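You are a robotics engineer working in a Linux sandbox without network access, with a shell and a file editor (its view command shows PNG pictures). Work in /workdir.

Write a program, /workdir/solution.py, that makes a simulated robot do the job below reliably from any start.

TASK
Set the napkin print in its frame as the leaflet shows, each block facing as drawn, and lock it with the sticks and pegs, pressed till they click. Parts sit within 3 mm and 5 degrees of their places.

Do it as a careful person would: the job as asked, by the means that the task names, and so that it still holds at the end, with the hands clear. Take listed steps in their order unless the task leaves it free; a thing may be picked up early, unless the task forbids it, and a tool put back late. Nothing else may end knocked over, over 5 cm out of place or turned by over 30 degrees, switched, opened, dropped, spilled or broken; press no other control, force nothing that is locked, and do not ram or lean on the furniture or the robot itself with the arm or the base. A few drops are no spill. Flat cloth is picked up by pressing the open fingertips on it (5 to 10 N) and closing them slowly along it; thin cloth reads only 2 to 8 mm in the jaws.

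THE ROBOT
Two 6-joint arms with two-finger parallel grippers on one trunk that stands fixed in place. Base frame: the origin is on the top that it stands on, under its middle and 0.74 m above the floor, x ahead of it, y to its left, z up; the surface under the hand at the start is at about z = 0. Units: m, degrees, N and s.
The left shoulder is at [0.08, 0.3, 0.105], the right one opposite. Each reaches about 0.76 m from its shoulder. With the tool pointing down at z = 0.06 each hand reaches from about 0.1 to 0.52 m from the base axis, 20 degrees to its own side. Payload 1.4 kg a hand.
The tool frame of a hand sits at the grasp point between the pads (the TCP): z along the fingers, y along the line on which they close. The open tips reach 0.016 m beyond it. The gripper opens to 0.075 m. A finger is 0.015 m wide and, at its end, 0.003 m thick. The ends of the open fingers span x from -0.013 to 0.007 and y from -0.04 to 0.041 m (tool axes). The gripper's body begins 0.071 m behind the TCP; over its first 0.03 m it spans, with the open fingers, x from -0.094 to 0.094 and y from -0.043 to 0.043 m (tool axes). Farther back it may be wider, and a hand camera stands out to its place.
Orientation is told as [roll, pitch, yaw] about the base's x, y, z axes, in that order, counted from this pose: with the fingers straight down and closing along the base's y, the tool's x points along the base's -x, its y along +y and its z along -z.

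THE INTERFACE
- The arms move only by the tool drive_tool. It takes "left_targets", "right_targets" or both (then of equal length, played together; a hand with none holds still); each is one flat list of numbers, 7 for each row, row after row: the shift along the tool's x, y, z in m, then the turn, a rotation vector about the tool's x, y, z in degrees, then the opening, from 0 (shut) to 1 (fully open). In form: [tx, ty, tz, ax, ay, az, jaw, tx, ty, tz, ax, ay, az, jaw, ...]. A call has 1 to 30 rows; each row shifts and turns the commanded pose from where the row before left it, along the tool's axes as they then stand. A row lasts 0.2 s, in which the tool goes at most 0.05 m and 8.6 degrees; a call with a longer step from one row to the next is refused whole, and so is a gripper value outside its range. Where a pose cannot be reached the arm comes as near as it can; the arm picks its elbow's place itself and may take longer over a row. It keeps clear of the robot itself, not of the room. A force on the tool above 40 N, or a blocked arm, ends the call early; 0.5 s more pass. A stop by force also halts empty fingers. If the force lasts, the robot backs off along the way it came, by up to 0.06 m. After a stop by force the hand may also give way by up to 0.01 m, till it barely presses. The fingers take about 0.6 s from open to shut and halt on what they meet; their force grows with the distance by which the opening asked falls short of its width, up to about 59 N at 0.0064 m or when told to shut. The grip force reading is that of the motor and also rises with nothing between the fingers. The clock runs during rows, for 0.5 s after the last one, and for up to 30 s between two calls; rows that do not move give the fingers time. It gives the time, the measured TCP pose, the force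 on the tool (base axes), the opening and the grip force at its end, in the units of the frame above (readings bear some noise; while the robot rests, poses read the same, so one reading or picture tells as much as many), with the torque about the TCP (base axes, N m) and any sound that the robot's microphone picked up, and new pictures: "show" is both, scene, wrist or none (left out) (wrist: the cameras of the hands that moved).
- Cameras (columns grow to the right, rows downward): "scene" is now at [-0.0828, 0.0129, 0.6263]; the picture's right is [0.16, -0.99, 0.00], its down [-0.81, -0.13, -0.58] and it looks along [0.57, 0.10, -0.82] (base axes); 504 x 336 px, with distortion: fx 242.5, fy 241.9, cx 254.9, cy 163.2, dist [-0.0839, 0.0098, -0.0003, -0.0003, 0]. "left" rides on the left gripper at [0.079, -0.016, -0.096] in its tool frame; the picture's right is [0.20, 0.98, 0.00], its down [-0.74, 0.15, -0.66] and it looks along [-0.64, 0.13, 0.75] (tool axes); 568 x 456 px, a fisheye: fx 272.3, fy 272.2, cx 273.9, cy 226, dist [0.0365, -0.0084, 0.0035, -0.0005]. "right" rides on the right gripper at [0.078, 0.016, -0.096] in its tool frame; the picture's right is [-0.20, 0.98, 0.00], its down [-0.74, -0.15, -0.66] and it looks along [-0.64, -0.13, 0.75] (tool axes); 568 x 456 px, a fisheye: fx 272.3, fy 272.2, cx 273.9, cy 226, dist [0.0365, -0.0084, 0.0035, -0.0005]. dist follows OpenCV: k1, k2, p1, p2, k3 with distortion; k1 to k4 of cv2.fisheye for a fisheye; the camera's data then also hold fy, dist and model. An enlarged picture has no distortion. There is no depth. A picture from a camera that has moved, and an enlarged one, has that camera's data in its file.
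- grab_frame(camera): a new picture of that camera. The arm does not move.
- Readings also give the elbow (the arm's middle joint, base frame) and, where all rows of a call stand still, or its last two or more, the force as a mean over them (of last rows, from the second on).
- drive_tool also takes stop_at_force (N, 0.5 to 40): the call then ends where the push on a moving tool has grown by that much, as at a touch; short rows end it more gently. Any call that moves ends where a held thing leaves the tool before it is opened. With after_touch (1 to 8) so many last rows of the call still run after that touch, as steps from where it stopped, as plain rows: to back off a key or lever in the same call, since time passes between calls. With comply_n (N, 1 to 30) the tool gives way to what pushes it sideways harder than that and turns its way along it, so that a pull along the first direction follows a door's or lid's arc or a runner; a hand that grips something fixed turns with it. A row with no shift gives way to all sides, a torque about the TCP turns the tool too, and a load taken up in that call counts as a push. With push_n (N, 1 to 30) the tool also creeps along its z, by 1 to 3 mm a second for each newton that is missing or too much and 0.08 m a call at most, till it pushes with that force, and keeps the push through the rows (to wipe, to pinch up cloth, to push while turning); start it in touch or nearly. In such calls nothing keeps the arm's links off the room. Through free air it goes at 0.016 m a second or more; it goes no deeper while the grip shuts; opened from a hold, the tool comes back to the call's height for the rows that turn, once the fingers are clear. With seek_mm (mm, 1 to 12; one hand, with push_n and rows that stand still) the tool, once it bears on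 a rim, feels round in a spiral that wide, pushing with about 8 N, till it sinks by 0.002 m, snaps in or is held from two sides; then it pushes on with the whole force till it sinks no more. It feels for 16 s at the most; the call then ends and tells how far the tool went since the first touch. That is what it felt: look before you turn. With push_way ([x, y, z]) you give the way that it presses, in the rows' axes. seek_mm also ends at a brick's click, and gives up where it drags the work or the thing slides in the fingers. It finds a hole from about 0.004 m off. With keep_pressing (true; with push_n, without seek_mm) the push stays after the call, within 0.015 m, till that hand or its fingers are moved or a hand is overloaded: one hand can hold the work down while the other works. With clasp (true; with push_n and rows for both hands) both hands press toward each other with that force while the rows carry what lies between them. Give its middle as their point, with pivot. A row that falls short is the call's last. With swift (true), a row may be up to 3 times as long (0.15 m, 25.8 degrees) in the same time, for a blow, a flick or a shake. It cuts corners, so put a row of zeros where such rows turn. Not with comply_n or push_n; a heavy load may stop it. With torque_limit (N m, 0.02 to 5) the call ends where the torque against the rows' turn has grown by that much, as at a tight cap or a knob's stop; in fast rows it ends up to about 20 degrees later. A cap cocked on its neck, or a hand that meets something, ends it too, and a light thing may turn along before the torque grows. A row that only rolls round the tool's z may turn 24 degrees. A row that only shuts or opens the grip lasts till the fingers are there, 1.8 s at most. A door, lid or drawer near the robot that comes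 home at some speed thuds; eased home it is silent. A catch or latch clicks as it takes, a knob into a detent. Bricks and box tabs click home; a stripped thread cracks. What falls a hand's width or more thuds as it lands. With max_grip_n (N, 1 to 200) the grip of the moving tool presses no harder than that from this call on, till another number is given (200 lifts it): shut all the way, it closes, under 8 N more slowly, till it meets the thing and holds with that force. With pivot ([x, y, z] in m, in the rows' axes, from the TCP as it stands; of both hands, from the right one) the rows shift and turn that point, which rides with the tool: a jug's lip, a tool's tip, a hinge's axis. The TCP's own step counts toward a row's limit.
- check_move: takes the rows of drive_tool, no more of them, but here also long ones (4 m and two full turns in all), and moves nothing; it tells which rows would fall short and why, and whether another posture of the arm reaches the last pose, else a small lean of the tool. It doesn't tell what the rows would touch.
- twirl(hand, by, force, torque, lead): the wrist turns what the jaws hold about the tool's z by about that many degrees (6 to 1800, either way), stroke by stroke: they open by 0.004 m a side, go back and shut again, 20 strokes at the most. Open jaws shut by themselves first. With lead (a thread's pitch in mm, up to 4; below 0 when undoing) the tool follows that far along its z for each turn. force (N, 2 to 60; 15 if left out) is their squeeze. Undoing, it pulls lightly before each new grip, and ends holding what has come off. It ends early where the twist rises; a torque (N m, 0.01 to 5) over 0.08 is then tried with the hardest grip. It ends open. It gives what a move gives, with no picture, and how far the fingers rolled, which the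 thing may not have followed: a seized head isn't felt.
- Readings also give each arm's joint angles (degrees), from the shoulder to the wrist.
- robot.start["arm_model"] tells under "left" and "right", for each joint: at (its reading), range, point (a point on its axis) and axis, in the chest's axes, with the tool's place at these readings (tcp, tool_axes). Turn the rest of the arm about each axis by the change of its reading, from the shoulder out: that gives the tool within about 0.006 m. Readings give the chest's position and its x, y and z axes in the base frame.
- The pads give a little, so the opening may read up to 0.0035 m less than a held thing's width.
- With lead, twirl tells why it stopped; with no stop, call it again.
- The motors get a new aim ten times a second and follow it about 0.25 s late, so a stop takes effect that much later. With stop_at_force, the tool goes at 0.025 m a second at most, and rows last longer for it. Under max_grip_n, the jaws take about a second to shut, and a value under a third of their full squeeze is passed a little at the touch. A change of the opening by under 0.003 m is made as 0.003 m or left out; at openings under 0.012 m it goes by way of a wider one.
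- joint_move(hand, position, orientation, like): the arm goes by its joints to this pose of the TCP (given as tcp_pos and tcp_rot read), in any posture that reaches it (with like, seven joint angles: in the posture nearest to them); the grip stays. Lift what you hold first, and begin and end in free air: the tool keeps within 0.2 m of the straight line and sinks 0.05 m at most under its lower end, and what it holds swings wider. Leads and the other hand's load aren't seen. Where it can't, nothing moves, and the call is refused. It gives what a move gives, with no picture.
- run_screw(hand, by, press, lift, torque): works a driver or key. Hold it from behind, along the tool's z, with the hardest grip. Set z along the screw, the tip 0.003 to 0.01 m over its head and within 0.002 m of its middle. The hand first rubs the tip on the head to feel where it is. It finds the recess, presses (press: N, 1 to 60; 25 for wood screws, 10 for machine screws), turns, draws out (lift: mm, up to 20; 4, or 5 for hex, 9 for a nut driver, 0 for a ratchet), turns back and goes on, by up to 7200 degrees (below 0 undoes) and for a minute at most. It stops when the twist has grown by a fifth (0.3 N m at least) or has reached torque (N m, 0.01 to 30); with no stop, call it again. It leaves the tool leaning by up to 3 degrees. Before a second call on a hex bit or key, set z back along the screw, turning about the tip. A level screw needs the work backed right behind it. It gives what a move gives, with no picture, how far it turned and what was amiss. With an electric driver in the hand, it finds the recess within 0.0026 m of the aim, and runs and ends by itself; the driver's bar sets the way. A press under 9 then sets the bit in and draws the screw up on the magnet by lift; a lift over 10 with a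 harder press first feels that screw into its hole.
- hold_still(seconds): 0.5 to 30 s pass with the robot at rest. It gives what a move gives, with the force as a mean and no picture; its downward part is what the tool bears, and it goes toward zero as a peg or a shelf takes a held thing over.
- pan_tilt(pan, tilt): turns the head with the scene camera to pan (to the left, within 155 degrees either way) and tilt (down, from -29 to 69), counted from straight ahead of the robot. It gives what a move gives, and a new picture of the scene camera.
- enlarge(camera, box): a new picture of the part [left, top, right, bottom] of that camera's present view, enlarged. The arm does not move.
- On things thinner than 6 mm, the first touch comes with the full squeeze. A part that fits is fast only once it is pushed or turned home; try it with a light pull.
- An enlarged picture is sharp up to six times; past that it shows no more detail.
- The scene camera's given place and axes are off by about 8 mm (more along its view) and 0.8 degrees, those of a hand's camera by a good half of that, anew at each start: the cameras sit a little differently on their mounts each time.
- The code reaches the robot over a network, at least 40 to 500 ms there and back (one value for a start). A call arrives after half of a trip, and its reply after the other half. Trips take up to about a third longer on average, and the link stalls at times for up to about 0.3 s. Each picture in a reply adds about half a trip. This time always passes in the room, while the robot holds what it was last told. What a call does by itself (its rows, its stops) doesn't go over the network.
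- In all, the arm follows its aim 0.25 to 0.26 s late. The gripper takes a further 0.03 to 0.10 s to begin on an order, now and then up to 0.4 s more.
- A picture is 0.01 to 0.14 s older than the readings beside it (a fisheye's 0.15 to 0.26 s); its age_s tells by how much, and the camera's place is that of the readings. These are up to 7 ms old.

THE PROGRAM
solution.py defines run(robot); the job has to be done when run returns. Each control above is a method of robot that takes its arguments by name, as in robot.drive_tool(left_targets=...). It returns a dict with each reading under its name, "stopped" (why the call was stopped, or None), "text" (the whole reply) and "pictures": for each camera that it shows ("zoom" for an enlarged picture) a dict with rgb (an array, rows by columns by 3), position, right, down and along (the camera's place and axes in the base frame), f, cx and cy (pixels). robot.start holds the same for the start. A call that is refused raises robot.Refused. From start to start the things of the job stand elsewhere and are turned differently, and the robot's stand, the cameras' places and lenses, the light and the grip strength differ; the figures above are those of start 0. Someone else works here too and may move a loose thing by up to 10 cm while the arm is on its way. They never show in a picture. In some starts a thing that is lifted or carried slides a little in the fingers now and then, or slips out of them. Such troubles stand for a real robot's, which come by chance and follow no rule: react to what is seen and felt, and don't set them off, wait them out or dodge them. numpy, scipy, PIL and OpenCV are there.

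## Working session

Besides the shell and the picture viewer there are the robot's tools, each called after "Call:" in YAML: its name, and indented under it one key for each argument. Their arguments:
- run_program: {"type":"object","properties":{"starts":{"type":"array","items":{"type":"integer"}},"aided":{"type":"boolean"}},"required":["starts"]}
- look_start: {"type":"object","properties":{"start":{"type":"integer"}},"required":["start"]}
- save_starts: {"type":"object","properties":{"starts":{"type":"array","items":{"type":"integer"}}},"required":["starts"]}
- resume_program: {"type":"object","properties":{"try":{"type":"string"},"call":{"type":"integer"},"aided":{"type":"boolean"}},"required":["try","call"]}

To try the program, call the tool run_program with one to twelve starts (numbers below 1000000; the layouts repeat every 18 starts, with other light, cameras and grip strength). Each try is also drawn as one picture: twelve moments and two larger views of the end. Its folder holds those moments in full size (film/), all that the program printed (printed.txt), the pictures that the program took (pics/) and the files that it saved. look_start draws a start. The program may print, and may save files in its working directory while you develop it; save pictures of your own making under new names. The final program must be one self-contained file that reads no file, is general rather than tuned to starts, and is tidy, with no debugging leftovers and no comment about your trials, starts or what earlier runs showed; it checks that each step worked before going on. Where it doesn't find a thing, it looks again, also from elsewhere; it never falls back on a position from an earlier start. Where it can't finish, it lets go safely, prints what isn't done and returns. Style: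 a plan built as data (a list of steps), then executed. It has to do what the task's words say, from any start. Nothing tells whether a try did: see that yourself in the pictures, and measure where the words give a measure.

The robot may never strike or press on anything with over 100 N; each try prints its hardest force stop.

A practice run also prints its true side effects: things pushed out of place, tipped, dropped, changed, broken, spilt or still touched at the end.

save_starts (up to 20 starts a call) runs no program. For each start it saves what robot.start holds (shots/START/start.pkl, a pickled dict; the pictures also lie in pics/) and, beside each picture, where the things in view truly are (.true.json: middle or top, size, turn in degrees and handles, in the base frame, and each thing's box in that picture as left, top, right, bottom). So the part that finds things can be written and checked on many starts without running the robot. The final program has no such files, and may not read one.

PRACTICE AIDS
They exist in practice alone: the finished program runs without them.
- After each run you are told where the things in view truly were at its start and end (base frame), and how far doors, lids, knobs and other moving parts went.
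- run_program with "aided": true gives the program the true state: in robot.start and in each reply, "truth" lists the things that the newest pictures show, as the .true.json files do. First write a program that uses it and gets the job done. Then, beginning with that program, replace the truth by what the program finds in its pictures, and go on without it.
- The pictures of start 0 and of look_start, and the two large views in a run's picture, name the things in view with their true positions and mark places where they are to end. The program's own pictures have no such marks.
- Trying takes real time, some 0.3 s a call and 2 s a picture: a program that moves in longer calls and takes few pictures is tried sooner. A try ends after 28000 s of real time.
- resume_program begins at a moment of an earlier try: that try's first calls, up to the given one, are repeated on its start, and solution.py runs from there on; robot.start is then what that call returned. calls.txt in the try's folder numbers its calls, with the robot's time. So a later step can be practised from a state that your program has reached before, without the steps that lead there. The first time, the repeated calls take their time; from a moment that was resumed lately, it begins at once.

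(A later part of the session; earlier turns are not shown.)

```bash
cd /workdir; cat dev/k_plan.py dev/k_steps.py dev/k_run.py dev/x1.py dev/r.sh dev/b.sh
```

```text
def room_for(tools, openings, solids):
    points = np.array([gripper_points(round(opening)) for opening in openings])
    return clearance(points @ tools[:, :3, :3].transpose(0, 2, 1) + tools[:, None, :3, 3], solids)


def reach_cost(hand, tools, rise=18):
    """What it costs a hand to take these poses, coming from above; infinite where it cannot."""
    stack = np.array([tools, tools])
    stack[1, ..., 2, 3] += rise
    joints = hand.calibration.joints_for(stack, hand.linkage.at)
    margin = hand.linkage.margin(joints).min(0)
    cost = 0.5 * (np.degrees(np.arccos(np.clip(-tools[:, 2, 2], -1, 1))) / 30) ** 2 + 0.04 * np.maximum(12 - margin, 0)
    body = carry(tools, BODY_CORNERS)[..., :2]
    for axis, room in ((hand.linkage.base[:2], 100), (0, 70)):
        cost += 0.05 * np.maximum(room - np.linalg.norm(body - axis, axis=-1).min(1), 0)
    for posture, extra in hand.shunned:
        cost[np.abs(joints[0] - posture).max(1) < 12] += extra
    return np.where(margin > 3, cost, np.inf)


@functools.cache
def grasps_of(kind):
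    """The ways to hold a part: tool poses in its axes, the widths between the pads, and what each costs."""
    shape, found = SHAPES[kind], []
    if kind == "peg":
        holds = [(turn(roll * Z) @ Y, Z, z * Z, width, cost + abs(roll) / 80) for roll in (0, -25, 25) for z, width, cost in ((16, 20.6, 0), (1, 11.8, 0.6))]
        depths = [(4, 0), (1.5, 0.4)]
    else:
        middles = [(0, 0)] + [(way * (shape.half[0] - 13), 1) for way in (1, -1) if shape.half[0] > 30]
        holds = [(face, np.roll(face, 1), x * X, 2 * shape.half @ face, cost) for face in (X, Y, Z) if shape.half @ face < 30
                 for x, cost in middles if x * face[0] == 0]
        depths = [(4.5, 0), (2, 0.1), (0, 0.2), (-2, 0.5)]
    for (face, first, middle, width, cost), sign, lean in itertools.product(holds, (1, -1), range(0, 360, 15)):
        approach = turn(face * lean) @ first
        axes = np.column_stack([np.cross(sign * face, approach), sign * face, approach])
        for depth, shallow in depths:
            grasp = pose(middle + (depth - TIP) * approach, axes)
            if clearance(carry(grasp, gripper_points(round(width + 2)))[None], shape.solids)[0] > 0:
                found.append((grasp, width, cost + shallow))
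    return [np.array(column) for column in zip(*found)]


@dataclass
class Drop:
    """Where a part is let go, and where it then rests; `rest` is None at the part's final place."""
    release: np.ndarray
    rest: int = None
    cost: float = 0.0


@dataclass
class Hop:
    """One carry of a part by one hand."""
    hand: Hand
    grasp: np.ndarray
    width: float
    release: np.ndarray
    rest: np.ndarray
    cost: float


class Route:
    """Finds the cheapest chain of carries that brings a part to its place, by way of free spots on the board."""

    CARRY, PICK_GAP, RELEASE_GAP = 2.0, 11.0, 4.0

    def __init__(self, world, hands, part, goals):
        self.world, self.hands, self.part = world, hands, part
        self.grasps, self.widths, self.costs = grasps_of(part.kind)
        self.solids = world.obstacles(but=part)
        self.rests, self.drops = [part.pose], list(goals)

    def first_hop(self):
        hop = self.search()
        if hop is None or hop.cost > 2 * self.CARRY + 1:
            self.add_stages()
            hop = self.search()
        return hop

    def add_stages(self):
        shape, present = self.part.shape, self.part.pose[2, :3]
        others = [solid for solid in self.solids if solid.corners[:, 2].max() > BOARD_TOP + 1]
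        outline = np.linspace(shape.corners, shape.corners * [-1, 1, 1], 9).reshape(-1, 3)
        for lying, tilts in resting_ways(self.part.kind, present):
            spots = self.edge_spots() if tilts and shape.half[0] > 30 else self.free_spots(others)
            rests = [self.world.board @ pose((x, y, BOARD_TOP), turn(yaw * Z)) @ lying for x, y, yaw in spots]
            for rest, room in zip(rests, clearance(carry(np.array(rests), outline), others)):
                if room >= 12:
                    self.rests.append(rest)
                    for tilt in [0 * X] + tilts:
                        release = rest @ pose(axes=turn(tilt))
                        release = shifted(release, (BOARD_TOP - carry(release, shape.corners)[:, 2].min()) * Z)
                        self.drops.append(Drop(release, len(self.rests) - 1, np.linalg.norm(tilt) / 50))

    def free_spots(self, others):
        """Places on the felt, well apart and near the middle between the arms, each with many headings."""
        grid = np.array(list(itertools.product(range(-105, 106, 15), range(-360, 361, 15), [BOARD_TOP + 5])))
        at, reach = carry(self.world.board, grid), min(self.part.shape.half[0], 15)
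        room = clearance(at[:, None], others, 70.0) - reach
        spots = []
        for index in np.argsort(np.abs(at[:, 1]) + 0.5 * np.abs(at[:, 0] - 260) - 2 * room):
            if room[index] > 20 and all(math.dist(grid[index], spot) > 65 for spot in spots):
                spots.append(grid[index])
        return [(x, y, yaw) for x, y, _ in spots[:9] for yaw in range(0, 360, 30)]

    def edge_spots(self):
        """Places where a long part's end juts out over the board's edge, so that a finger fits under it."""
        x, y = BOARD_HALF + 29 - self.part.shape.half[0]
        return ([(-x, along, yaw) for along in range(-360, 361, 30) for yaw in (0, 180)]
                + [(along, side * y, yaw) for along in range(-120, 121, 30) for side in (1, -1) for yaw in (90, -90)])

    def rough_costs(self, poses):
        """For each hand, grasp and pose of the part: the cost as far as the reach and the table decide it."""
        tools = np.array(poses) @ self.grasps[:, None]
        result = np.full((len(self.hands), *tools.shape[:2]), np.inf)
        fair = tools[..., 2, 2] < -0.25
        fair[fair] = carry(tools[fair], BODY_CORNERS)[..., 2].min(1) > 1
        for costs, hand in zip(result, self.hands):
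            costs[fair] = reach_cost(hand, tools[fair])
        return result

    def refine(self, costs, place, gap):
        """Adds to the costs of holding the part at one pose what the lack of room there costs.

        A peg at its hole also has to stay in the scene camera's sight.
        """
        open_to = np.flatnonzero(np.isfinite(costs).any(0))
        tools = place @ self.grasps[open_to]
        room = room_for(tools, self.widths[open_to] + gap, self.solids)
        costs[:, open_to] += np.where(room > 0.9, 0.15 * np.maximum(3.5 - room, 0), np.inf)
        if self.part.kind == "peg" and place[2, 2] > 0.99:
            line = carry(place, -16 * Z) + np.outer(np.arange(10, 300, 8), unit((self.world.head - place)[:3, 3]))
            costs[:, open_to] += 2.5 * (clearance(carry(inv(tools), line), finger_solids(20) + HAND_BODY) < 2)

    def search(self):
        take, leave = self.rough_costs(self.rests), self.rough_costs([drop.release for drop in self.drops])
        take += self.costs[:, None] + self.CARRY
        leads_to = np.array([-1 if drop.rest is None else drop.rest for drop in self.drops])
        extra, refined = np.array([drop.cost for drop in self.drops]), set()
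        while True:
            to_go, choices = np.full(len(self.rests), np.inf), []
            for _ in range(3):
                after = leave + (extra + np.append(to_go, 0)[leads_to])
                total = (take + after.min(-1)[..., None]).reshape(-1, len(self.rests))
                to_go = total.min(0)
                choices.insert(0, (total.argmin(0), after.argmin(-1).ravel()))
            if not np.isfinite(to_go[0]):
                return None
            rest, hops, known = 0, [], len(refined)
            for holds, drops in choices:
                drop = drops[holds[rest]]
                hops.append((*divmod(holds[rest], len(self.grasps)), self.drops[drop]))
                for key, costs, place, gap in ((("take", rest), take[..., rest], self.rests[rest], self.PICK_GAP),
                                               (("leave", drop), leave[..., drop], self.drops[drop].release, self.RELEASE_GAP)):
                    if key not in refined and np.isfinite(costs).any():
                        refined.add(key)
                        self.refine(costs, place, gap)
                if (rest := leads_to[drop]) < 0:
                    break
            if len(refined) == known:
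                hand, grasp, drop = hops[0]
                return Hop(self.hands[hand], self.grasps[grasp], self.widths[grasp], drop.release,
                           None if drop.rest is None else self.rests[drop.rest], to_go[0])


def resting_ways(kind, up):
    """How a part may be laid down on the way: its poses on a top, each with the tilts from which it falls into it."""
    if kind == "peg":
        return [(PEG_LYING, [])]
    half, top = SHAPES[kind].half, nearest_axis(up)
    ways = [(top, [])]
    if top[2] < 1:
        tilts = [way * 20 * axis for way in (1, -1) for axis in ((X,) if half[0] > 30 else (X, Y))]
        ways += [(face, tilts) for face in ([Z, -Z] if "stick" in kind else [Z] if top[2] == 0 else [Y, -Y])]
    return [(pose(abs(half @ face) * Z, face_up(face)), tilts) for face, tilts in ways]


@dataclass(frozen=True)
class Step:
    """One part's place in the frame's axes."""
    name: str
    kind: str
    x: float
    y: float
    yaw: float = 0.0

    @property
    def pose(self):
        height = 16.5 if self.kind == "peg" else SHAPES[self.kind].half[2]
        return pose((self.x, self.y, FLOOR + height), turn(self.yaw * Z))

    def likenesses(self):
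        """The turns of the part that make no difference."""
        return [np.eye(3), *turn(180 * np.eye(3))] if "stick" in self.kind else [np.eye(3)]


# The leaflet, row by row from the far side; the print is packed into the frame's far left corner.
PLAN = [
    Step("far left corner", "corner", 49.5, 73.5, -90),
    Step("far border", "long border", 49.5, 13.5, -90),
    Step("far right corner", "corner", 49.5, -46.5, 180),
    Step("left border", "short border", 13.5, 73.5, 0),
    Step("flower", "flower", 13.5, 13.5, -90),
    Step("right border", "short border", 13.5, -46.5, 180),
    Step("near left corner", "corner", -22.5, 73.5, 0),
    Step("near border", "long border", -22.5, 13.5, 90),
    Step("near right corner", "corner", -22.5, -46.5, 90),
    Step("short stick", "short stick", 13.5, -63.5, 0),
    Step("long stick", "long stick", -39.5, 0, 90),
    Step("near peg", "peg", *HOLES[0, :2]),
    Step("right peg", "peg", *HOLES[1, :2]),
]


def run(robot):
    job = Job(robot)
    try:
        job.prepare()
        job.work(PLAN)
        print("The print is set and locked.")
    except (Defeat, Trouble, robot.Refused) as reason:
        left = [step.name for step in PLAN if job.world is None or job.next_action(step)]
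        print(f"Stopping, as {reason}. Not done: {', '.join(left)}.")
    job.park()


import pickle, time, traceback, os
np.set_printoptions(suppress=True,precision=1,linewidth=170)
NP=[0];LOG=open('log.txt','w');CALLS=[0]
def say(*a): print(*a,file=LOG,flush=True)
def show(W,g,name=''):
    k=2 if g.view.size[0]<700 else 1;im=cv2.resize(g.view.rgb,None,fx=k,fy=k,interpolation=cv2.INTER_CUBIC);back=inv(g.camera)
    items=[(s,T,(0,255,0),W.screens(g,landmarks=False)) for s,T in W.landmarks()]+[(p.shape,p.pose,(0,255,255),W.screens(g,[p])) for p in W.parts]
    for shape,T,col,sc in items:
        rows,_=visible_edges(g.view,shape,back@T,sc)
        for u in g.view.pixels(carry(back@T,rows[:,POINT])): cv2.circle(im,tuple(np.rint(((u+.5)*k-.5)*16).astype(int)),12,col,-1,cv2.LINE_AA,4)
    NP[0]+=1;cv2.imwrite(f'v{NP[0]:03d}.jpg',im[...,::-1]);return f'v{NP[0]:03d}'
def snap(J):
    r=J.robot;J.robot=None
    for h in J.hands: h.robot=None;h.reply={k:v for k,v in h.reply.items() if k!='pictures'}
    def flat(o):
        if isinstance(o,Part): return ('Part',{**o.__dict__,'step':PLAN.index(o.step) if o.step else None})
        return o
    W=J.world
    d=dict(head=W.head,scene={k:v for k,v in J.scene.__dict__.items() if k not in ('rgb','log','valid')},board=W.board,robot=[s.corners for s in W.robot],leaflet=W.leaflet.corners,parts=[flat(p) for p in W.parts],busy=J.hands.index(J.busy) if J.busy else None,
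      hands=[dict(state=h.calibration.state,cover=h.calibration.cover,mount=h.mount,joints=h.joints,wanted=h.wanted,lead=h.lead,aim=h.aim,jaw=h.jaw,width=h.width,shunned=h.shunned) for h in J.hands],link=LINK[0])
    pickle.dump(d,open(f's{CALLS[0]:04d}.pkl','wb'));J.robot=r
    for h in J.hands: h.robot=r
LINK=[None]
LIMIT=520
class Enough(BaseException): pass
class Spy:
    def __init__(s,r): s.r=r;s.start=r.start;s.Refused=r.Refused;s.keys=set(r.start);LINK[0]={k:v for k,v in r.start.items()}
    def __getattr__(s,n):
        def f(**k):
            x=getattr(s.r,n)(**k);CALLS[0]+=1
            for key in set(x)-s.keys:
                if not any(w in key for w in ('mean','joints allow',' times; ','taken','every row','stopped in row','stops so far')): say('      NEW',CALLS[0],key,str(x[key])[:150])
            if x['stopped']: say('      STOP',CALLS[0],x['stopped'])
            if CALLS[0]>=LIMIT: raise Enough
            return x
        return f
def wrapf(owner,name,after):
    f=getattr(owner,name) if not isinstance(owner,dict) else owner[name]
    def g(*a,**k):
        pre=after(None,*a,**{n:v for n,v in k.items() if n in ('tremble',)}) 
        try: r=f(*a,**k)
        except BaseException as e: say('   !!',name,repr(e));raise
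        if pre: pre(r)
        return r
    setattr(owner,name,g) if not isinstance(owner,dict) else owner.__setitem__(name,g)
def _gl(_,W,h):
    t=h.tool
    def p(g): W.last=g;say('      glance',h.side[0],CALLS[0],round(g.match,2),difference(h.tool,t))
    return p
def _ex(_,W,g,p):
    T=p.pose;return lambda m:say('    examine',p.kind,round(m,2),difference(p.pose,T),'' if p.ink_known else 'ink?',show(W,g))
def _cg(_,J,h):
    T=h.grip;return lambda m:say('    grip',round(m,2),difference(h.grip,T),'w',round(h.width,1),show(J.world,J.world.last))
def _pick(_,J,p,hop):
    T=p.pose@hop.grasp;say('  pick',p.kind,hop.hand.side,'cost',round(hop.cost,1),'at',p.pose[:3,3],'lean',round(angle(T[:3,2],-Z)),round(angle((hop.release@hop.grasp)[:3,2],-Z)),'tip',carry(T,TIP*Z)[2].round(1),'to',(inv(J.world.frame)@hop.release)[:3,3],'final' if hop.rest is None else 'stage')
def _cp(_,J,h,p,step): return lambda r:say('    misfit',step.name,J.misfit(p,step))
def _fetch(_,J,step): snap(J);say('FETCH',step.name,'call',CALLS[0],'t',max(h.reply['time'] for h in J.hands),'cpu',round(time.process_time()))
def _push(_,J,p,*a): snap(J);say('PUSH',p.step.name,a,'call',CALLS[0])
def _fp(_,W,g,s): return lambda r:say('SURVEY',CALLS[0],'missing',dict(W.missing()),'placed',sum(p.step is not None for p in W.parts),show(W,g))
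def _bear(_,h,f,post=None):
    post=h.wanted if post is None else post
    return lambda r:say('      bear',f,'tip off',carry(h.tool,TIP*Z)-carry(h.calibration.tool(post),TIP*Z),'force',h.force,h.heard)
def _ff(_,h): return lambda r:say('  fingers',round(r.match,2))
def _mv(_,h,*P,**k):
    return lambda r:(say('      moved',difference(h.tool,P[-1])) if h.held and h.held.kind in('peg','long stick') and h.tool[2,3]<80 else None)
def _pl(_,h,P,tremble=False):
    P=list(P);w=P[-1] if P else h.wanted
    return lambda r:(say('        tremble',CALLS[0],np.array2string(h.joints-w,precision=2),difference(h.tool,h.calibration.tool(w))[:3],'q',w.round()) if tremble and VERBOSE else None)
VERBOSE=False
def _gt(_,h,T): return lambda r:None if r else say('  barred',h.side,T[:3,3],h.posture(T).round())
def _ho(_,h,T): return lambda r:say('      height over',round(r,1),(h.tool@h.grip-T)[:2,3])
def _cu(_,J,h): return lambda g:setattr(J.world,'last',g)
def _sp(_,J,h,*a):
    T=h.tool@h.grip
    def p(m): h.held.pose=h.tool@h.grip;say('    sight',round(m,2),round(J.world.last.match,2),difference(h.held.pose,T),show(J.world,J.world.last))
    return p
for o,n,a in ((Arms,'close_up',_cu),(Job,'sight_peg',_sp),(Hand,'height_over',_ho),(Hand,'gets_to',_gt),(Hand,'play',_pl),(World,'glance',_gl),(World,'examine',_ex),(Job,'check_grip',_cg),(Job,'pick',_pick),(Job,'check_place',_cp),(Job,'fetch',_fetch),(Job,'push',_push),(Job,'press',_push),(globals(),'find_parts',_fp),(Hand,'bear',_bear),(globals(),'find_fingers',_ff),(Hand,'shun',lambda _,h,T,c:None)): wrapf(o,n,a)
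_run=run;RESUME='/workdir/runs/017_start144/s0373.pkl'
def restore(J):
    d=pickle.load(open(RESUME,'rb'));CALLS[0]=int(RESUME[-8:-4]);W=J.world=World(d['board']);W.robot=[Solid(c) for c in d['robot']];W.leaflet=Solid(d['leaflet'])
    W.parts=[Part(**{**p,'step':None if p['step'] is None else PLAN[p['step']]}) for _,p in d['parts']];J.busy=None if d['busy'] is None else J.hands[d['busy']]
    W.head,J.scene=d.get('head'),d.get('scene') and View.__new__(View)
    if J.scene: J.scene.__dict__.update(d['scene'])
    else: J.pending=True
    for h,x in zip(J.hands,d['hands']):
        h.calibration.state,h.calibration.cover=x.pop('state'),x.pop('cover');h.__dict__.update(x)
def _w(J,plan,f=Job.work):
    if getattr(J,'pending',0): J.survey()
    f(J,plan)
Job.work=_w
def run(robot):
    r=Spy(robot)
    if RESUME: r.start=LINK[0]=pickle.load(open(RESUME,'rb'))['link'];Job.prepare=restore
    try: _run(r)
    except Enough: pass
    except Exception: say(traceback.format_exc());raise
    print('calls',CALLS[0],'cpu',round(time.process_time()))
#!/bin/bash
# usage: r.sh [NNN_startK CALL [LIMIT]]  -> spy build that resumes there
cd /workdir/dev
if [ -n "$1" ]; then P=$(printf "/workdir/runs/%s/s%04d.pkl" $1 $2); ls $P >/dev/null; sed -i "s#^_run=run;RESUME=.*#_run=run;RESUME='$P'#" x1.py; else sed -i "s#^_run=run;RESUME=.*#_run=run;RESUME=None#" x1.py; fi
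sed -i "s#^LIMIT=.*#LIMIT=${3:-9999}#" x1.py
./b.sh x1 $X
#!/bin/bash
/workdir/dev/mk.sh k_geom k_kin k_view k_edges k_shapes k_hand k_world k_find k_plan k_steps k_job k_run "$@"
```

```bash
cd /workdir; cat dev/k_world.py dev/k_find.py
```

```text
SEEN = 0.52


@dataclass(eq=False)
class Part:
    """A block, stick or peg; `step` is set once it is in the frame.

    `variants` holds the turns that leave a block's outline as it is, each with the evidence that its ink lies so.
    """
    kind: str
    pose: np.ndarray
    step: "Step" = None
    variants: list = None
    looks: int = 0
    pushes: int = 0
    locked: bool = False

    @property
    def shape(self):
        return SHAPES[self.kind]

    @property
    def ink_known(self):
        return all(R[2, 2] > 0.5 or score < -8 for R, score in self.variants or ())

    def solids(self):
        return [solid.moved(self.pose) for solid in self.shape.solids]


@dataclass
class Glance:
    """A picture with the true pose of its camera."""
    view: View
    camera: np.ndarray
    hand: Hand = None
    match: float = 0.0
    blinds: list = ()


class World:
    """What is known of the board and the things on it."""

    def __init__(self, board):
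        self.board, self.frame = board, board @ FRAME_ON_BOARD
        self.parts, self.robot, self.leaflet, self.head = [], ROBOT_STAND, None, None
        self.tops = [box((-300, -900, -30), (900, 900, 0))] + [solid.moved(T) for shape, T in self.landmarks() for solid in shape.solids]

    def landmarks(self):
        return [(BOARD, self.board), (FRAME, self.frame)]

    def obstacles(self, but=None):
        return self.tops + self.robot + [self.leaflet, DRESS_FORM.moved(self.board)] + self.part_solids(but)

    def part_solids(self, but=None):
        return [solid for part in self.parts if part is not but for solid in part.solids()]

    def part_for(self, step):
        return next((part for part in self.parts if part.step is step), None)

    def missing(self):
        return collections.Counter(step.kind for step in PLAN) - collections.Counter(part.kind for part in self.parts)

    def within_bounds(self, points):
        """Whether points of the table's plane lie where a part may be."""
        x, y, _ = np.moveaxis(carry(inv(self.board), points), -1, 0)
        result = (points[..., 0] > 50) & (np.abs(y) < BOARD_HALF[1] + 160) & (x < BOARD_HALF[0] + np.where(y > 235, 30, 110))
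        for solid in [*self.robot, self.leaflet]:
            result[result] = solid.distance(points[result] + Z) > 0
        return result

    def dropped(self, part, T, way):
        """T moved along a downward direction to the lowest place at which the part is not sunk into anything."""
        shifts = np.outer(np.arange(30, -36, -0.75), way / -way[2])
        room = clearance(carry(T, part.shape.skin) + shifts[:, None], self.tops + self.part_solids(part), 1.0)
        T = shifted(T, shifts[np.argmax(room > -1.5)])
        return shifted(T, 1.2 * way / way[2])

    def in_frame(self, point):
        return bool(np.all(np.abs(carry(inv(self.frame), point)[:2]) < FRAME_INNER))

    def ground(self, point):
        """The height of the top under a point."""
        on_board = carry(inv(self.board), point)[:2]
        if self.in_frame(point):
            return BOARD_TOP + FLOOR
        if np.all((on_board > RACK_LOW[:2]) & (on_board < RACK_HIGH[:2])):
            return RACK_HIGH[2]
        return BOARD_TOP if np.all(np.abs(on_board) < BOARD_HALF) else 0.0

    def rested(self, kind, T):
        """The nearest pose in which a part lies plainly on the top under it."""
        if kind == "peg":
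            return pose((*T[:2, 3], self.ground(T[:3, 3])), turn(heading(T[:3, 2]) * Z)) @ PEG_LYING
        face = nearest_axis(T[2, :3])
        height = self.ground(T[:3, 3]) + abs(SHAPES[kind].half @ face)
        return pose((*T[:2, 3], height), turn(swing(T[:3, :3] @ face, Z)) @ T[:3, :3])

    def screens(self, glance, but=(), landmarks=True):
        """The solids, in a camera's axes, that may hide something from it."""
        hand, back = glance.hand, inv(glance.camera)
        if hand and hand.held:
            hand.held.pose = glance.camera @ inv(hand.mount) @ hand.grip
        result = [(solid.moved(back), 0.5) for part in self.parts if part not in but for solid in part.solids()]
        if landmarks:
            result += [(solid.moved(back @ T), -0.5) for shape, T in self.landmarks() for solid in shape.solids]
        if hand:
            result += [(solid.moved(inv(hand.mount)), 0.8) for solid in finger_solids(round(hand.width))]
        return result + [(solid.moved(back), 0.8) for solid in glance.blinds]

    def glance(self, hand):
        """Takes a picture with a hand's camera and corrects the arm by the board and the frame in it."""
        glance = Glance(hand.picture(), hand.tool @ hand.mount, hand)
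        view, tool, screens = glance.view, hand.tool, self.screens(glance, landmarks=False)
        origin = pose(tool[:3, 3])
        group = Group([(shape, inv(origin) @ T) for shape, T in self.landmarks()])
        expected = inv(glance.camera) @ origin
        axes = np.kron(np.eye(2), glance.camera[:3, :3])
        doubt = hand.calibration.doubt(hand.joints)
        prior = axes.T @ inv(doubt) @ axes
        found = fit(view, group, expected, prior, screens, (8, 4, 3))
        if found.match < 0.55 or np.trace(doubt[:3, :3]) > 25:
            start = slide_to_edges(view, group, expected, screens, 51)
            found = max(found, fit(view, group, start, prior, screens, (12, 8, 5, 3), expected), key=lambda s: s.match)
        if found.match > 0.45:
            seen = origin @ inv(found.pose) @ inv(hand.mount)
            hand.calibration.learn(hand.joints, seen, axes @ found.information @ axes.T)
            glance.camera, glance.match = hand.tool @ hand.mount, found.match
        return glance

    def locate(self, glance, part, T, millimetres, degrees, reaches=(10, 5, 3), axes=np.eye(3), anchor=None):
        """Fits a part in a picture, starting from the pose T, which may be off by so much along and about `axes`."""
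        back = inv(glance.camera)
        found = fit(glance.view, part.shape, back @ T, spread(millimetres, degrees, back[:3, :3] @ axes),
                    self.screens(glance, [part]), reaches, None if anchor is None else back @ anchor)
        found.pose = glance.camera @ found.pose
        return found

    def levelled(self, glance, part, found):
        """A sighting, or in its stead one of the part lying plainly on a top where that is as likely."""
        found.pose = tidied(part.kind, found.pose)
        flat = self.rested(part.kind, found.pose)
        even = len({self.ground(corner) for corner in carry(flat, part.shape.corners * 1.1)}) == 1
        if angle(flat[2, :3], found.pose[2, :3]) < 12:
            flat = self.dropped(part, pose(found.pose[:3, 3], flat), found.pose[:3, 3] - glance.camera[:3, 3])
            if abs(self.rested(part.kind, flat)[2, 3] - flat[2, 3]) < 1.5:
                resting = self.locate(glance, part, self.rested(part.kind, flat), (4, 4, 0.3), (0.2, 0.2, 6), (4, 3))
                if resting.match > found.match - (0.15 if even else 0.05):
                    return Sighting(tidied(part.kind, resting.pose), max(resting.match, found.match), resting.count)
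        if even and part.kind != "peg":
            found.match -= 0.1
        return found

    def size_up(self, glance, part, T):
        """Fits a part of which only a rough pose is known, and sets it on what lies under it."""
        sight = T[:3, 3] - glance.camera[:3, 3]
        found = self.locate(glance, part, self.dropped(part, T, sight), (8, 8, 2), 8, (6, 4, 3))
        found = self.locate(glance, part, self.dropped(part, tidied(part.kind, found.pose), sight), (8, 8, 0.5), 8, (3,))
        return self.levelled(glance, part, found)

    def still_there(self, glance, part):
        """Whether a part shows where it was; one that is in the frame is followed if it has been shifted a little."""
        def sighting(shift):
            return self.locate(glance, part, shifted(part.pose, shift), (2, 2, 0.5), (1, 1, 3), (4, 3))

        found = sighting(0 * X)
        if found.match > 0.62 and max(apart(found.pose, part.pose)) < 4:
            return True
        if part.step is None or part.kind == "peg":
            return part.locked
        shifts = [self.frame[:3, :2] @ (x, y) for x, y in itertools.product((-12, -8, -4, 0, 4), repeat=2)]
        best = max(map(sighting, shifts), key=lambda other: other.match)
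        if best.match > max(0.6, found.match + 0.1):
            part.pose, part.pushes = best.pose, 0
        return best.match > 0.45

    def examine(self, glance, part):
        """Looks for a part at and around its last known pose; returns how well it was seen."""
        found = self.levelled(glance, part, self.locate(glance, part, part.pose, (3, 3, 1.5), (3, 3, 5)))
        if found.match < 0.72:
            search = Search(glance)
            rows, columns = np.indices(glance.view.valid.shape)
            near = np.linalg.norm(search.at_height(np.dstack([columns, rows]), part.pose[2, 3]) - part.pose[:3, 3], axis=-1) < 16
            lift = (self.ground(part.pose[:3, 3]) - BOARD_TOP) * Z
            for T in search.peaks(part.shape, [[shifted(T, lift) for T in poses] for poses in lying_poses(part.kind)], near, 6):
                other = self.size_up(glance, part, T)
                if other.evidence > found.evidence + 4 and other.match > found.match + 0.04:
                    found, part.variants = other, None
        if found.match > SEEN:
            part.pose = found.pose
            self.orient(glance, part)
        return found.match

    def orient(self, glance, part):
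        """Weighs anew on which face of a block the ink is, and how it is turned there."""
        if not isinstance(part.shape, Block):
            return
        half = part.shape.half
        variants = part.variants or [(R, 0) for R in Rotation.create_group("O").as_matrix() if np.allclose(np.abs(R) @ half, half, atol=1)]
        sightings = [self.locate(glance, part, part.pose @ pose(axes=R), (1, 1, 0.3), 1, (3,)) for R, _ in variants]
        scores = np.array([max(score, -16) + found.evidence for (_, score), found in zip(variants, sightings)])
        leanings = [2 * (np.trace(R) > 2) - 5 * (found.pose[2, 2] < -0.7) for (R, _), found in zip(variants, sightings)]
        best = np.argmax(scores + leanings)
        if np.trace(variants[best][0]) < 2:
            part.pose = sightings[best].pose
        part.variants = [(variants[best][0].T @ R, score - scores[best]) for (R, _), score in zip(variants, scores)]


def face_up(face):
    return turn(180 * X if face[2] < -0.9 else swing(face, Z))


def tidied(kind, T):
    """Of the poses in which a part looks the same, the one by which it is known."""
    if kind == "peg":
        return pose(T[:3, 3], turn(heading(T[:3, 2]) * Z) @ turn(angle(T[:3, 2], Z) * Y))
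    if "stick" in kind and T[2, 2] < -0.7:
        return T @ pose(axes=turn(180 * X))
    return T


def find_fingers(hand):
    """Measures where a hand's camera sits, from its open fingers in its picture."""
    nominal, outline = inv(hand.mount), finger_outline(round(hand.width))
    whole = hand.picture()
    start = pose(slide_to_edges(whole, outline, nominal, reach=18, spins=(0,))[:3, 3], nominal)
    middle = whole.pixels(carry(nominal, (0, 0, -4)))
    found = fit(hand.picture([*middle - 105, *middle + 105]), outline, start, spread(4, 0.4), (), (12, 8, 5, 3), nominal)
    return Sighting(inv(found.pose), found.match)


def mosaic(tiles):
    """Joins enlarged pictures taken from one camera pose into a single view."""
    views = [View(tile) for tile in tiles]
    focal = np.mean([view.focal for view in views])
    corners = np.vstack([(np.array([(0, 0), view.size]) - view.centre) * focal / view.focal for view in views])
    centre, size = -corners.min(0), np.ptp(corners, axis=0).astype(int)
    total, weights = np.zeros((*size[::-1], 3), np.float32), np.full(size[::-1], 1e-6, np.float32)
    for view in views:
        scale = focal / view.focal
        warp = np.column_stack([np.diag(scale), centre - scale * view.centre])
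        weight = np.outer(*[np.minimum(np.arange(count), np.arange(count)[::-1]).clip(0, 12) for count in view.size[::-1]])
        weight = cv2.warpAffine(weight.astype(np.float32), warp, size)
        total += cv2.warpAffine(view.rgb, warp, size, flags=cv2.INTER_CUBIC, borderMode=cv2.BORDER_REPLICATE) * weight[..., None]
        weights += weight
    joined = View({**tiles[0], "rgb": (total / weights[..., None]).astype(np.uint8), "f": focal, "fy": focal,
                   "cx": centre[0] + 0.5, "cy": centre[1] + 0.5})
    joined.valid = cv2.erode((weights > 1).astype(np.uint8), np.ones((7, 7)))
    return joined


class Search:
    """Looks all over a picture for shapes that lie on the tops."""

    WAYS = 16

    def __init__(self, glance):
        self.view, self.camera = glance.view, glance.camera
        self.window = 24 if self.view.lens == "fisheye" else 48
        self.gradients = self.slopes(self.view.log)
        self.any_edge = np.maximum(*(self.responses(self.gradients, unit(contrast)) for contrast in (BRIGHTER, (1, 0, -1))))
        self.any_edge = np.maximum(self.any_edge, np.roll(self.any_edge, self.WAYS // 2, 0))
        self.floor = self.at_height(np.stack(np.indices(self.view.valid.shape)[::-1], -1), 0)

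    def at_height(self, pixels, height):
        """The points at a height that show at given pixels."""
        rays = self.view.rays(pixels) @ self.camera[:3, :3].T
        return self.camera[:3, 3] + rays * ((height - self.camera[2, 3]) / np.minimum(rays[..., 2:], -0.05))

    def slopes(self, image):
        smooth = cv2.GaussianBlur(image, (0, 0), 1.1)
        return [cv2.Sobel(smooth, cv2.CV_32F, *way) / 8 * self.view.valid[..., None] for way in ((1, 0), (0, 1))]

    def responses(self, gradients, contrast):
        """How much like an edge with this contrast each pixel is, for each way across it."""
        right, down = (np.pad(gradient @ np.float32(contrast), self.window) for gradient in gradients)
        ways = [(math.cos(a), math.sin(a)) for a in np.arange(self.WAYS) * 2 * math.pi / self.WAYS]
        return np.array([np.clip((c * right + s * down - 0.5 * np.abs(c * down - s * right) - 0.004) * 5000, 0, 255).astype(np.uint8)
                         for c, s in ways])

    def windows(self, where):
        """The top left corners of squares that together cover the marked pixels."""
        left, size = where.copy(), self.window
        while left.any():
            row, column = np.unravel_index(left.argmax(), left.shape)
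            start = max(column - size + 1, 0)
            column = start + left[row:row + size, start:column + 1].any(0).argmax()
            left[row:row + size, column:column + size] = False
            yield row, column

    def score_map(self, shape, T, layers):
        """How well a shape at T, in the camera's axes, lies on edges when it is slid over a window."""
        rows = facing_edges(shape, T)
        total, rows = rows[:, WEIGHT].sum(), rows[::1 + len(rows) // 120]
        at, _, normal = project_edges(self.view, rows, T)
        way = np.rint(np.arctan2(normal[:, 1], normal[:, 0]) / 2 / math.pi * self.WAYS).astype(int) % self.WAYS
        x, y = np.clip(np.rint(at).astype(int) + self.window // 2, 0, self.view.size + self.window).T
        shares = np.float32(rows[:, WEIGHT] / rows[:, WEIGHT].sum() / 255)
        return (np.tensordot(shares, layers[rows[:, CONTRAST].any(1).astype(int), way, y, x], 1) - 0.2) * math.sqrt(total)

    def peaks(self, shape, groups, where, count):
        """Likely poses of a shape: those of each group that fit best when slid over the pixels in `where`."""
        if not where.any():
            return []
        contrasts, size, back = shape.edges(500 * X)[:, CONTRAST], self.window, inv(self.camera)
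        gradients = self.slopes(shape.image(self.view, np.linalg.norm(self.floor[where].mean(0) - self.camera[:3, 3])))
        layers = np.array([self.any_edge, self.responses(gradients, contrasts[np.abs(contrasts).sum(1).argmax()])])
        layers, found = np.lib.stride_tricks.sliding_window_view(layers, (size, size), (2, 3)), []
        for (row, column), poses in itertools.product(self.windows(where), groups):
            place, inside = self.at_height((column + size // 2, row + size // 2), poses[0][2, 3]), where[row:row + size, column:column + size]
            maps = np.array([self.score_map(shape, back @ pose(place, T), layers) for T in poses])[:, :len(inside), :inside.shape[1]]
            scores = maps.max(0) * inside
            for y, x in np.argwhere((scores == cv2.dilate(scores, np.ones((15, 15)))) & (scores > 0)):
                T = poses[maps[:, y, x].argmax()]
                found.append((scores[y, x], pose(self.at_height((column + x, row + y), T[2, 3]), T)))
        kept = []
        for _, T in sorted(found, key=lambda peak: -peak[0]):
            if len(kept) < count and sum(np.linalg.norm(T[:2, 3] - other[:2, 3]) < 15 for other in kept) < 4:
                kept.append(T)
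        return kept

    def colours(self, board):
        """Which pixels have which colour, judged against the felt."""
        felt = np.all(np.abs(carry(inv(board), self.floor)[..., :2]) < BOARD_HALF, -1) & (self.view.valid > 0)
        red, green, blue = np.moveaxis(self.view.log - np.median(self.view.log[felt], 0), -1, 0)
        warm, yellow = red - green, green - blue
        return {"red": warm > 0.46, "blue": yellow < -0.2, "green": (warm < -0.12) & (yellow > 0.15),
                "gold": ~grown(~grown(yellow > 0.58, 3), 3),
                "brown": (np.abs(warm - 0.33) < 0.12) & (green < -0.15) & (np.abs(yellow - 0.3) < 0.17),
                "wood": (np.abs(warm - 0.18) < 0.12) & (np.abs(yellow - 0.33) < 0.2) & (green > -0.7)}

    def cornered(self):
        """The pixels around which edges run in more than one way."""
        xx, xy, yy = (cv2.GaussianBlur((a * b).sum(-1), (0, 0), 6) for a, b in itertools.combinations_with_replacement(self.gradients, 2))
        return xx + yy - np.hypot(xx - yy, 2 * xy) > 2e-4

    def covered_by(self, solids):
        mask = np.zeros_like(self.view.valid)
        for solid in solids:
            cv2.fillConvexPoly(mask, cv2.convexHull(np.int32(self.view.pixels(carry(inv(self.camera), solid.corners)))), 1)
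        return mask > 0


def find_board(view):
    """The board's pose in a scene camera's axes, or None."""
    search, back = Search(Glance(view, view.pose)), inv(view.pose)
    where = np.all(np.abs(search.floor[..., :2] - (290, 0)) < (110, 220), -1)
    both, prior = Group([(BOARD, inv(FRAME_ON_BOARD)), (FRAME, np.eye(4))]), spread((50, 50, 15), (1, 1, 3), back[:3, :3])
    best = Sighting(None, 0.5)
    groups = [[pose((BOARD_TOP + off) * Z, turn(yaw * Z)) for yaw in range(-14, 15, 2)] for off in (-28, -14, 0, 14, 28)]
    for T in search.peaks(FRAME, groups, where, 3):
        start = fit(view, FRAME, back @ T, prior, (), (6, 3)).pose
        best = max(best, *(fit(view, both, start, prior, (), (reach, 5, 3)) for reach in (5, 8, 12)), key=lambda found: found.match)
    return None if best.pose is None else best.pose @ inv(FRAME_ON_BOARD)


def board_on_table(camera, seen):
    """The pose of the board as a camera has seen it, with the camera's own errors taken out: it lies level on the table."""
    board = camera @ seen
    board = turned(board, swing(board[:3, 2], Z), camera[:3, 3])
    return shifted(board, -board[2, 3] / camera[2, 2] * camera[:3, 2])


def find_leaflet(world, search):
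    """The room that the leaflet takes up behind the board."""
    where = np.all(np.abs(carry(inv(world.board), search.floor)[..., :2] - (210, -30)) < (70, 110), -1)
    poses = [pose(axes=turn(yaw * Z)) for yaw in np.arange(-20, 20, 0.8)]
    return LEAFLET.solids[0].moved((search.peaks(LEAFLET, [poses], where, 1) or [world.board @ pose(170 * X)])[0])


@functools.cache
def lying_poses(kind):
    """The ways in which a part may lie about at the felt's height, in groups that differ only in their heading."""
    shape = SHAPES[kind]
    yaws = turn(np.outer(np.arange(0, 360, min(10, 200 / shape.half[0])), Z))
    if kind == "peg":
        return [[pose(17 * Z, R) for R in yaws @ turn(lean * Y)] for lean in (64, 80, 100)] + [[pose(32 * Z, R) for R in (np.eye(3), DOWN)]]
    if "stick" in kind:
        sloping = [[pose(15 * Z, R) for R in yaws @ turn(800 / shape.half[0] / 1.7 * Y) @ face_up(face)] for face in (Z, Y)]
        return sloping + [[pose((BOARD_TOP + shape.half @ face) * Z, R) for R in yaws[:len(yaws) // 2 + 1] @ face_up(face)] for face in (Z, Y)]
    faces = [face for face in (Z, Y, -Y, X, -X, -Z) if abs(shape.half @ face) < 30]
    groups = [[pose((BOARD_TOP + abs(shape.half @ face)) * Z, R) for R in yaws @ face_up(face)] for face in faces]
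    return groups + [[turned(T, 27 * axis) for T in groups[0]] for axis in (X, -X, Y, -Y) if kind == "corner"]


def find_parts(world, glance, search):
    """Adds to the world those of its missing parts that a picture shows: first by their colours, then by bare wood."""
    colours, view = search.colours(world.board), glance.view
    free = world.within_bounds(search.floor) & (view.valid > 0) & ~search.covered_by(world.part_solids())

    def painted(part, bare):
        points, colour = (part.shape.skin * 0.7, "wood") if bare else (part.shape.paint, part.shape.colour)
        return view.sample(view.pixels(carry(inv(glance.camera) @ part.pose, points)), np.float32(colours[colour] & free)).mean()

    for bare in (False, True):
        candidates = []
        for kind, count in world.missing().items():
            shape, groups = SHAPES[kind], lying_poses(kind)
            if not bare:
                where = grown(~grown(~colours[shape.colour], 1) & free, 16 if isinstance(shape, Block) else 3)
            elif isinstance(shape, Block):
                groups = [poses for poses in groups if poses[0][2, 2] < -0.9 or shape.half[1] > 20 and poses[0][2, 1] > 0.9]
                where = colours["wood"] & search.cornered() & ~search.covered_by(world.tops[2:3])
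            else:
                continue
            for T in search.peaks(shape, groups, where & free, 6 + 6 * count):
                part = Part(kind, T)
                found = world.size_up(glance, part, T)
                part.pose = found.pose
                if found.match > SEEN:
                    candidates.append((found.evidence, part))
        for _, part in sorted(candidates, key=lambda candidate: -candidate[0]):
            if part.kind in world.missing() and painted(part, bare) > 0.42:
                world.parts.append(part)
                world.orient(glance, part)
                free &= ~grown(search.covered_by(part.solids()), 2)
```

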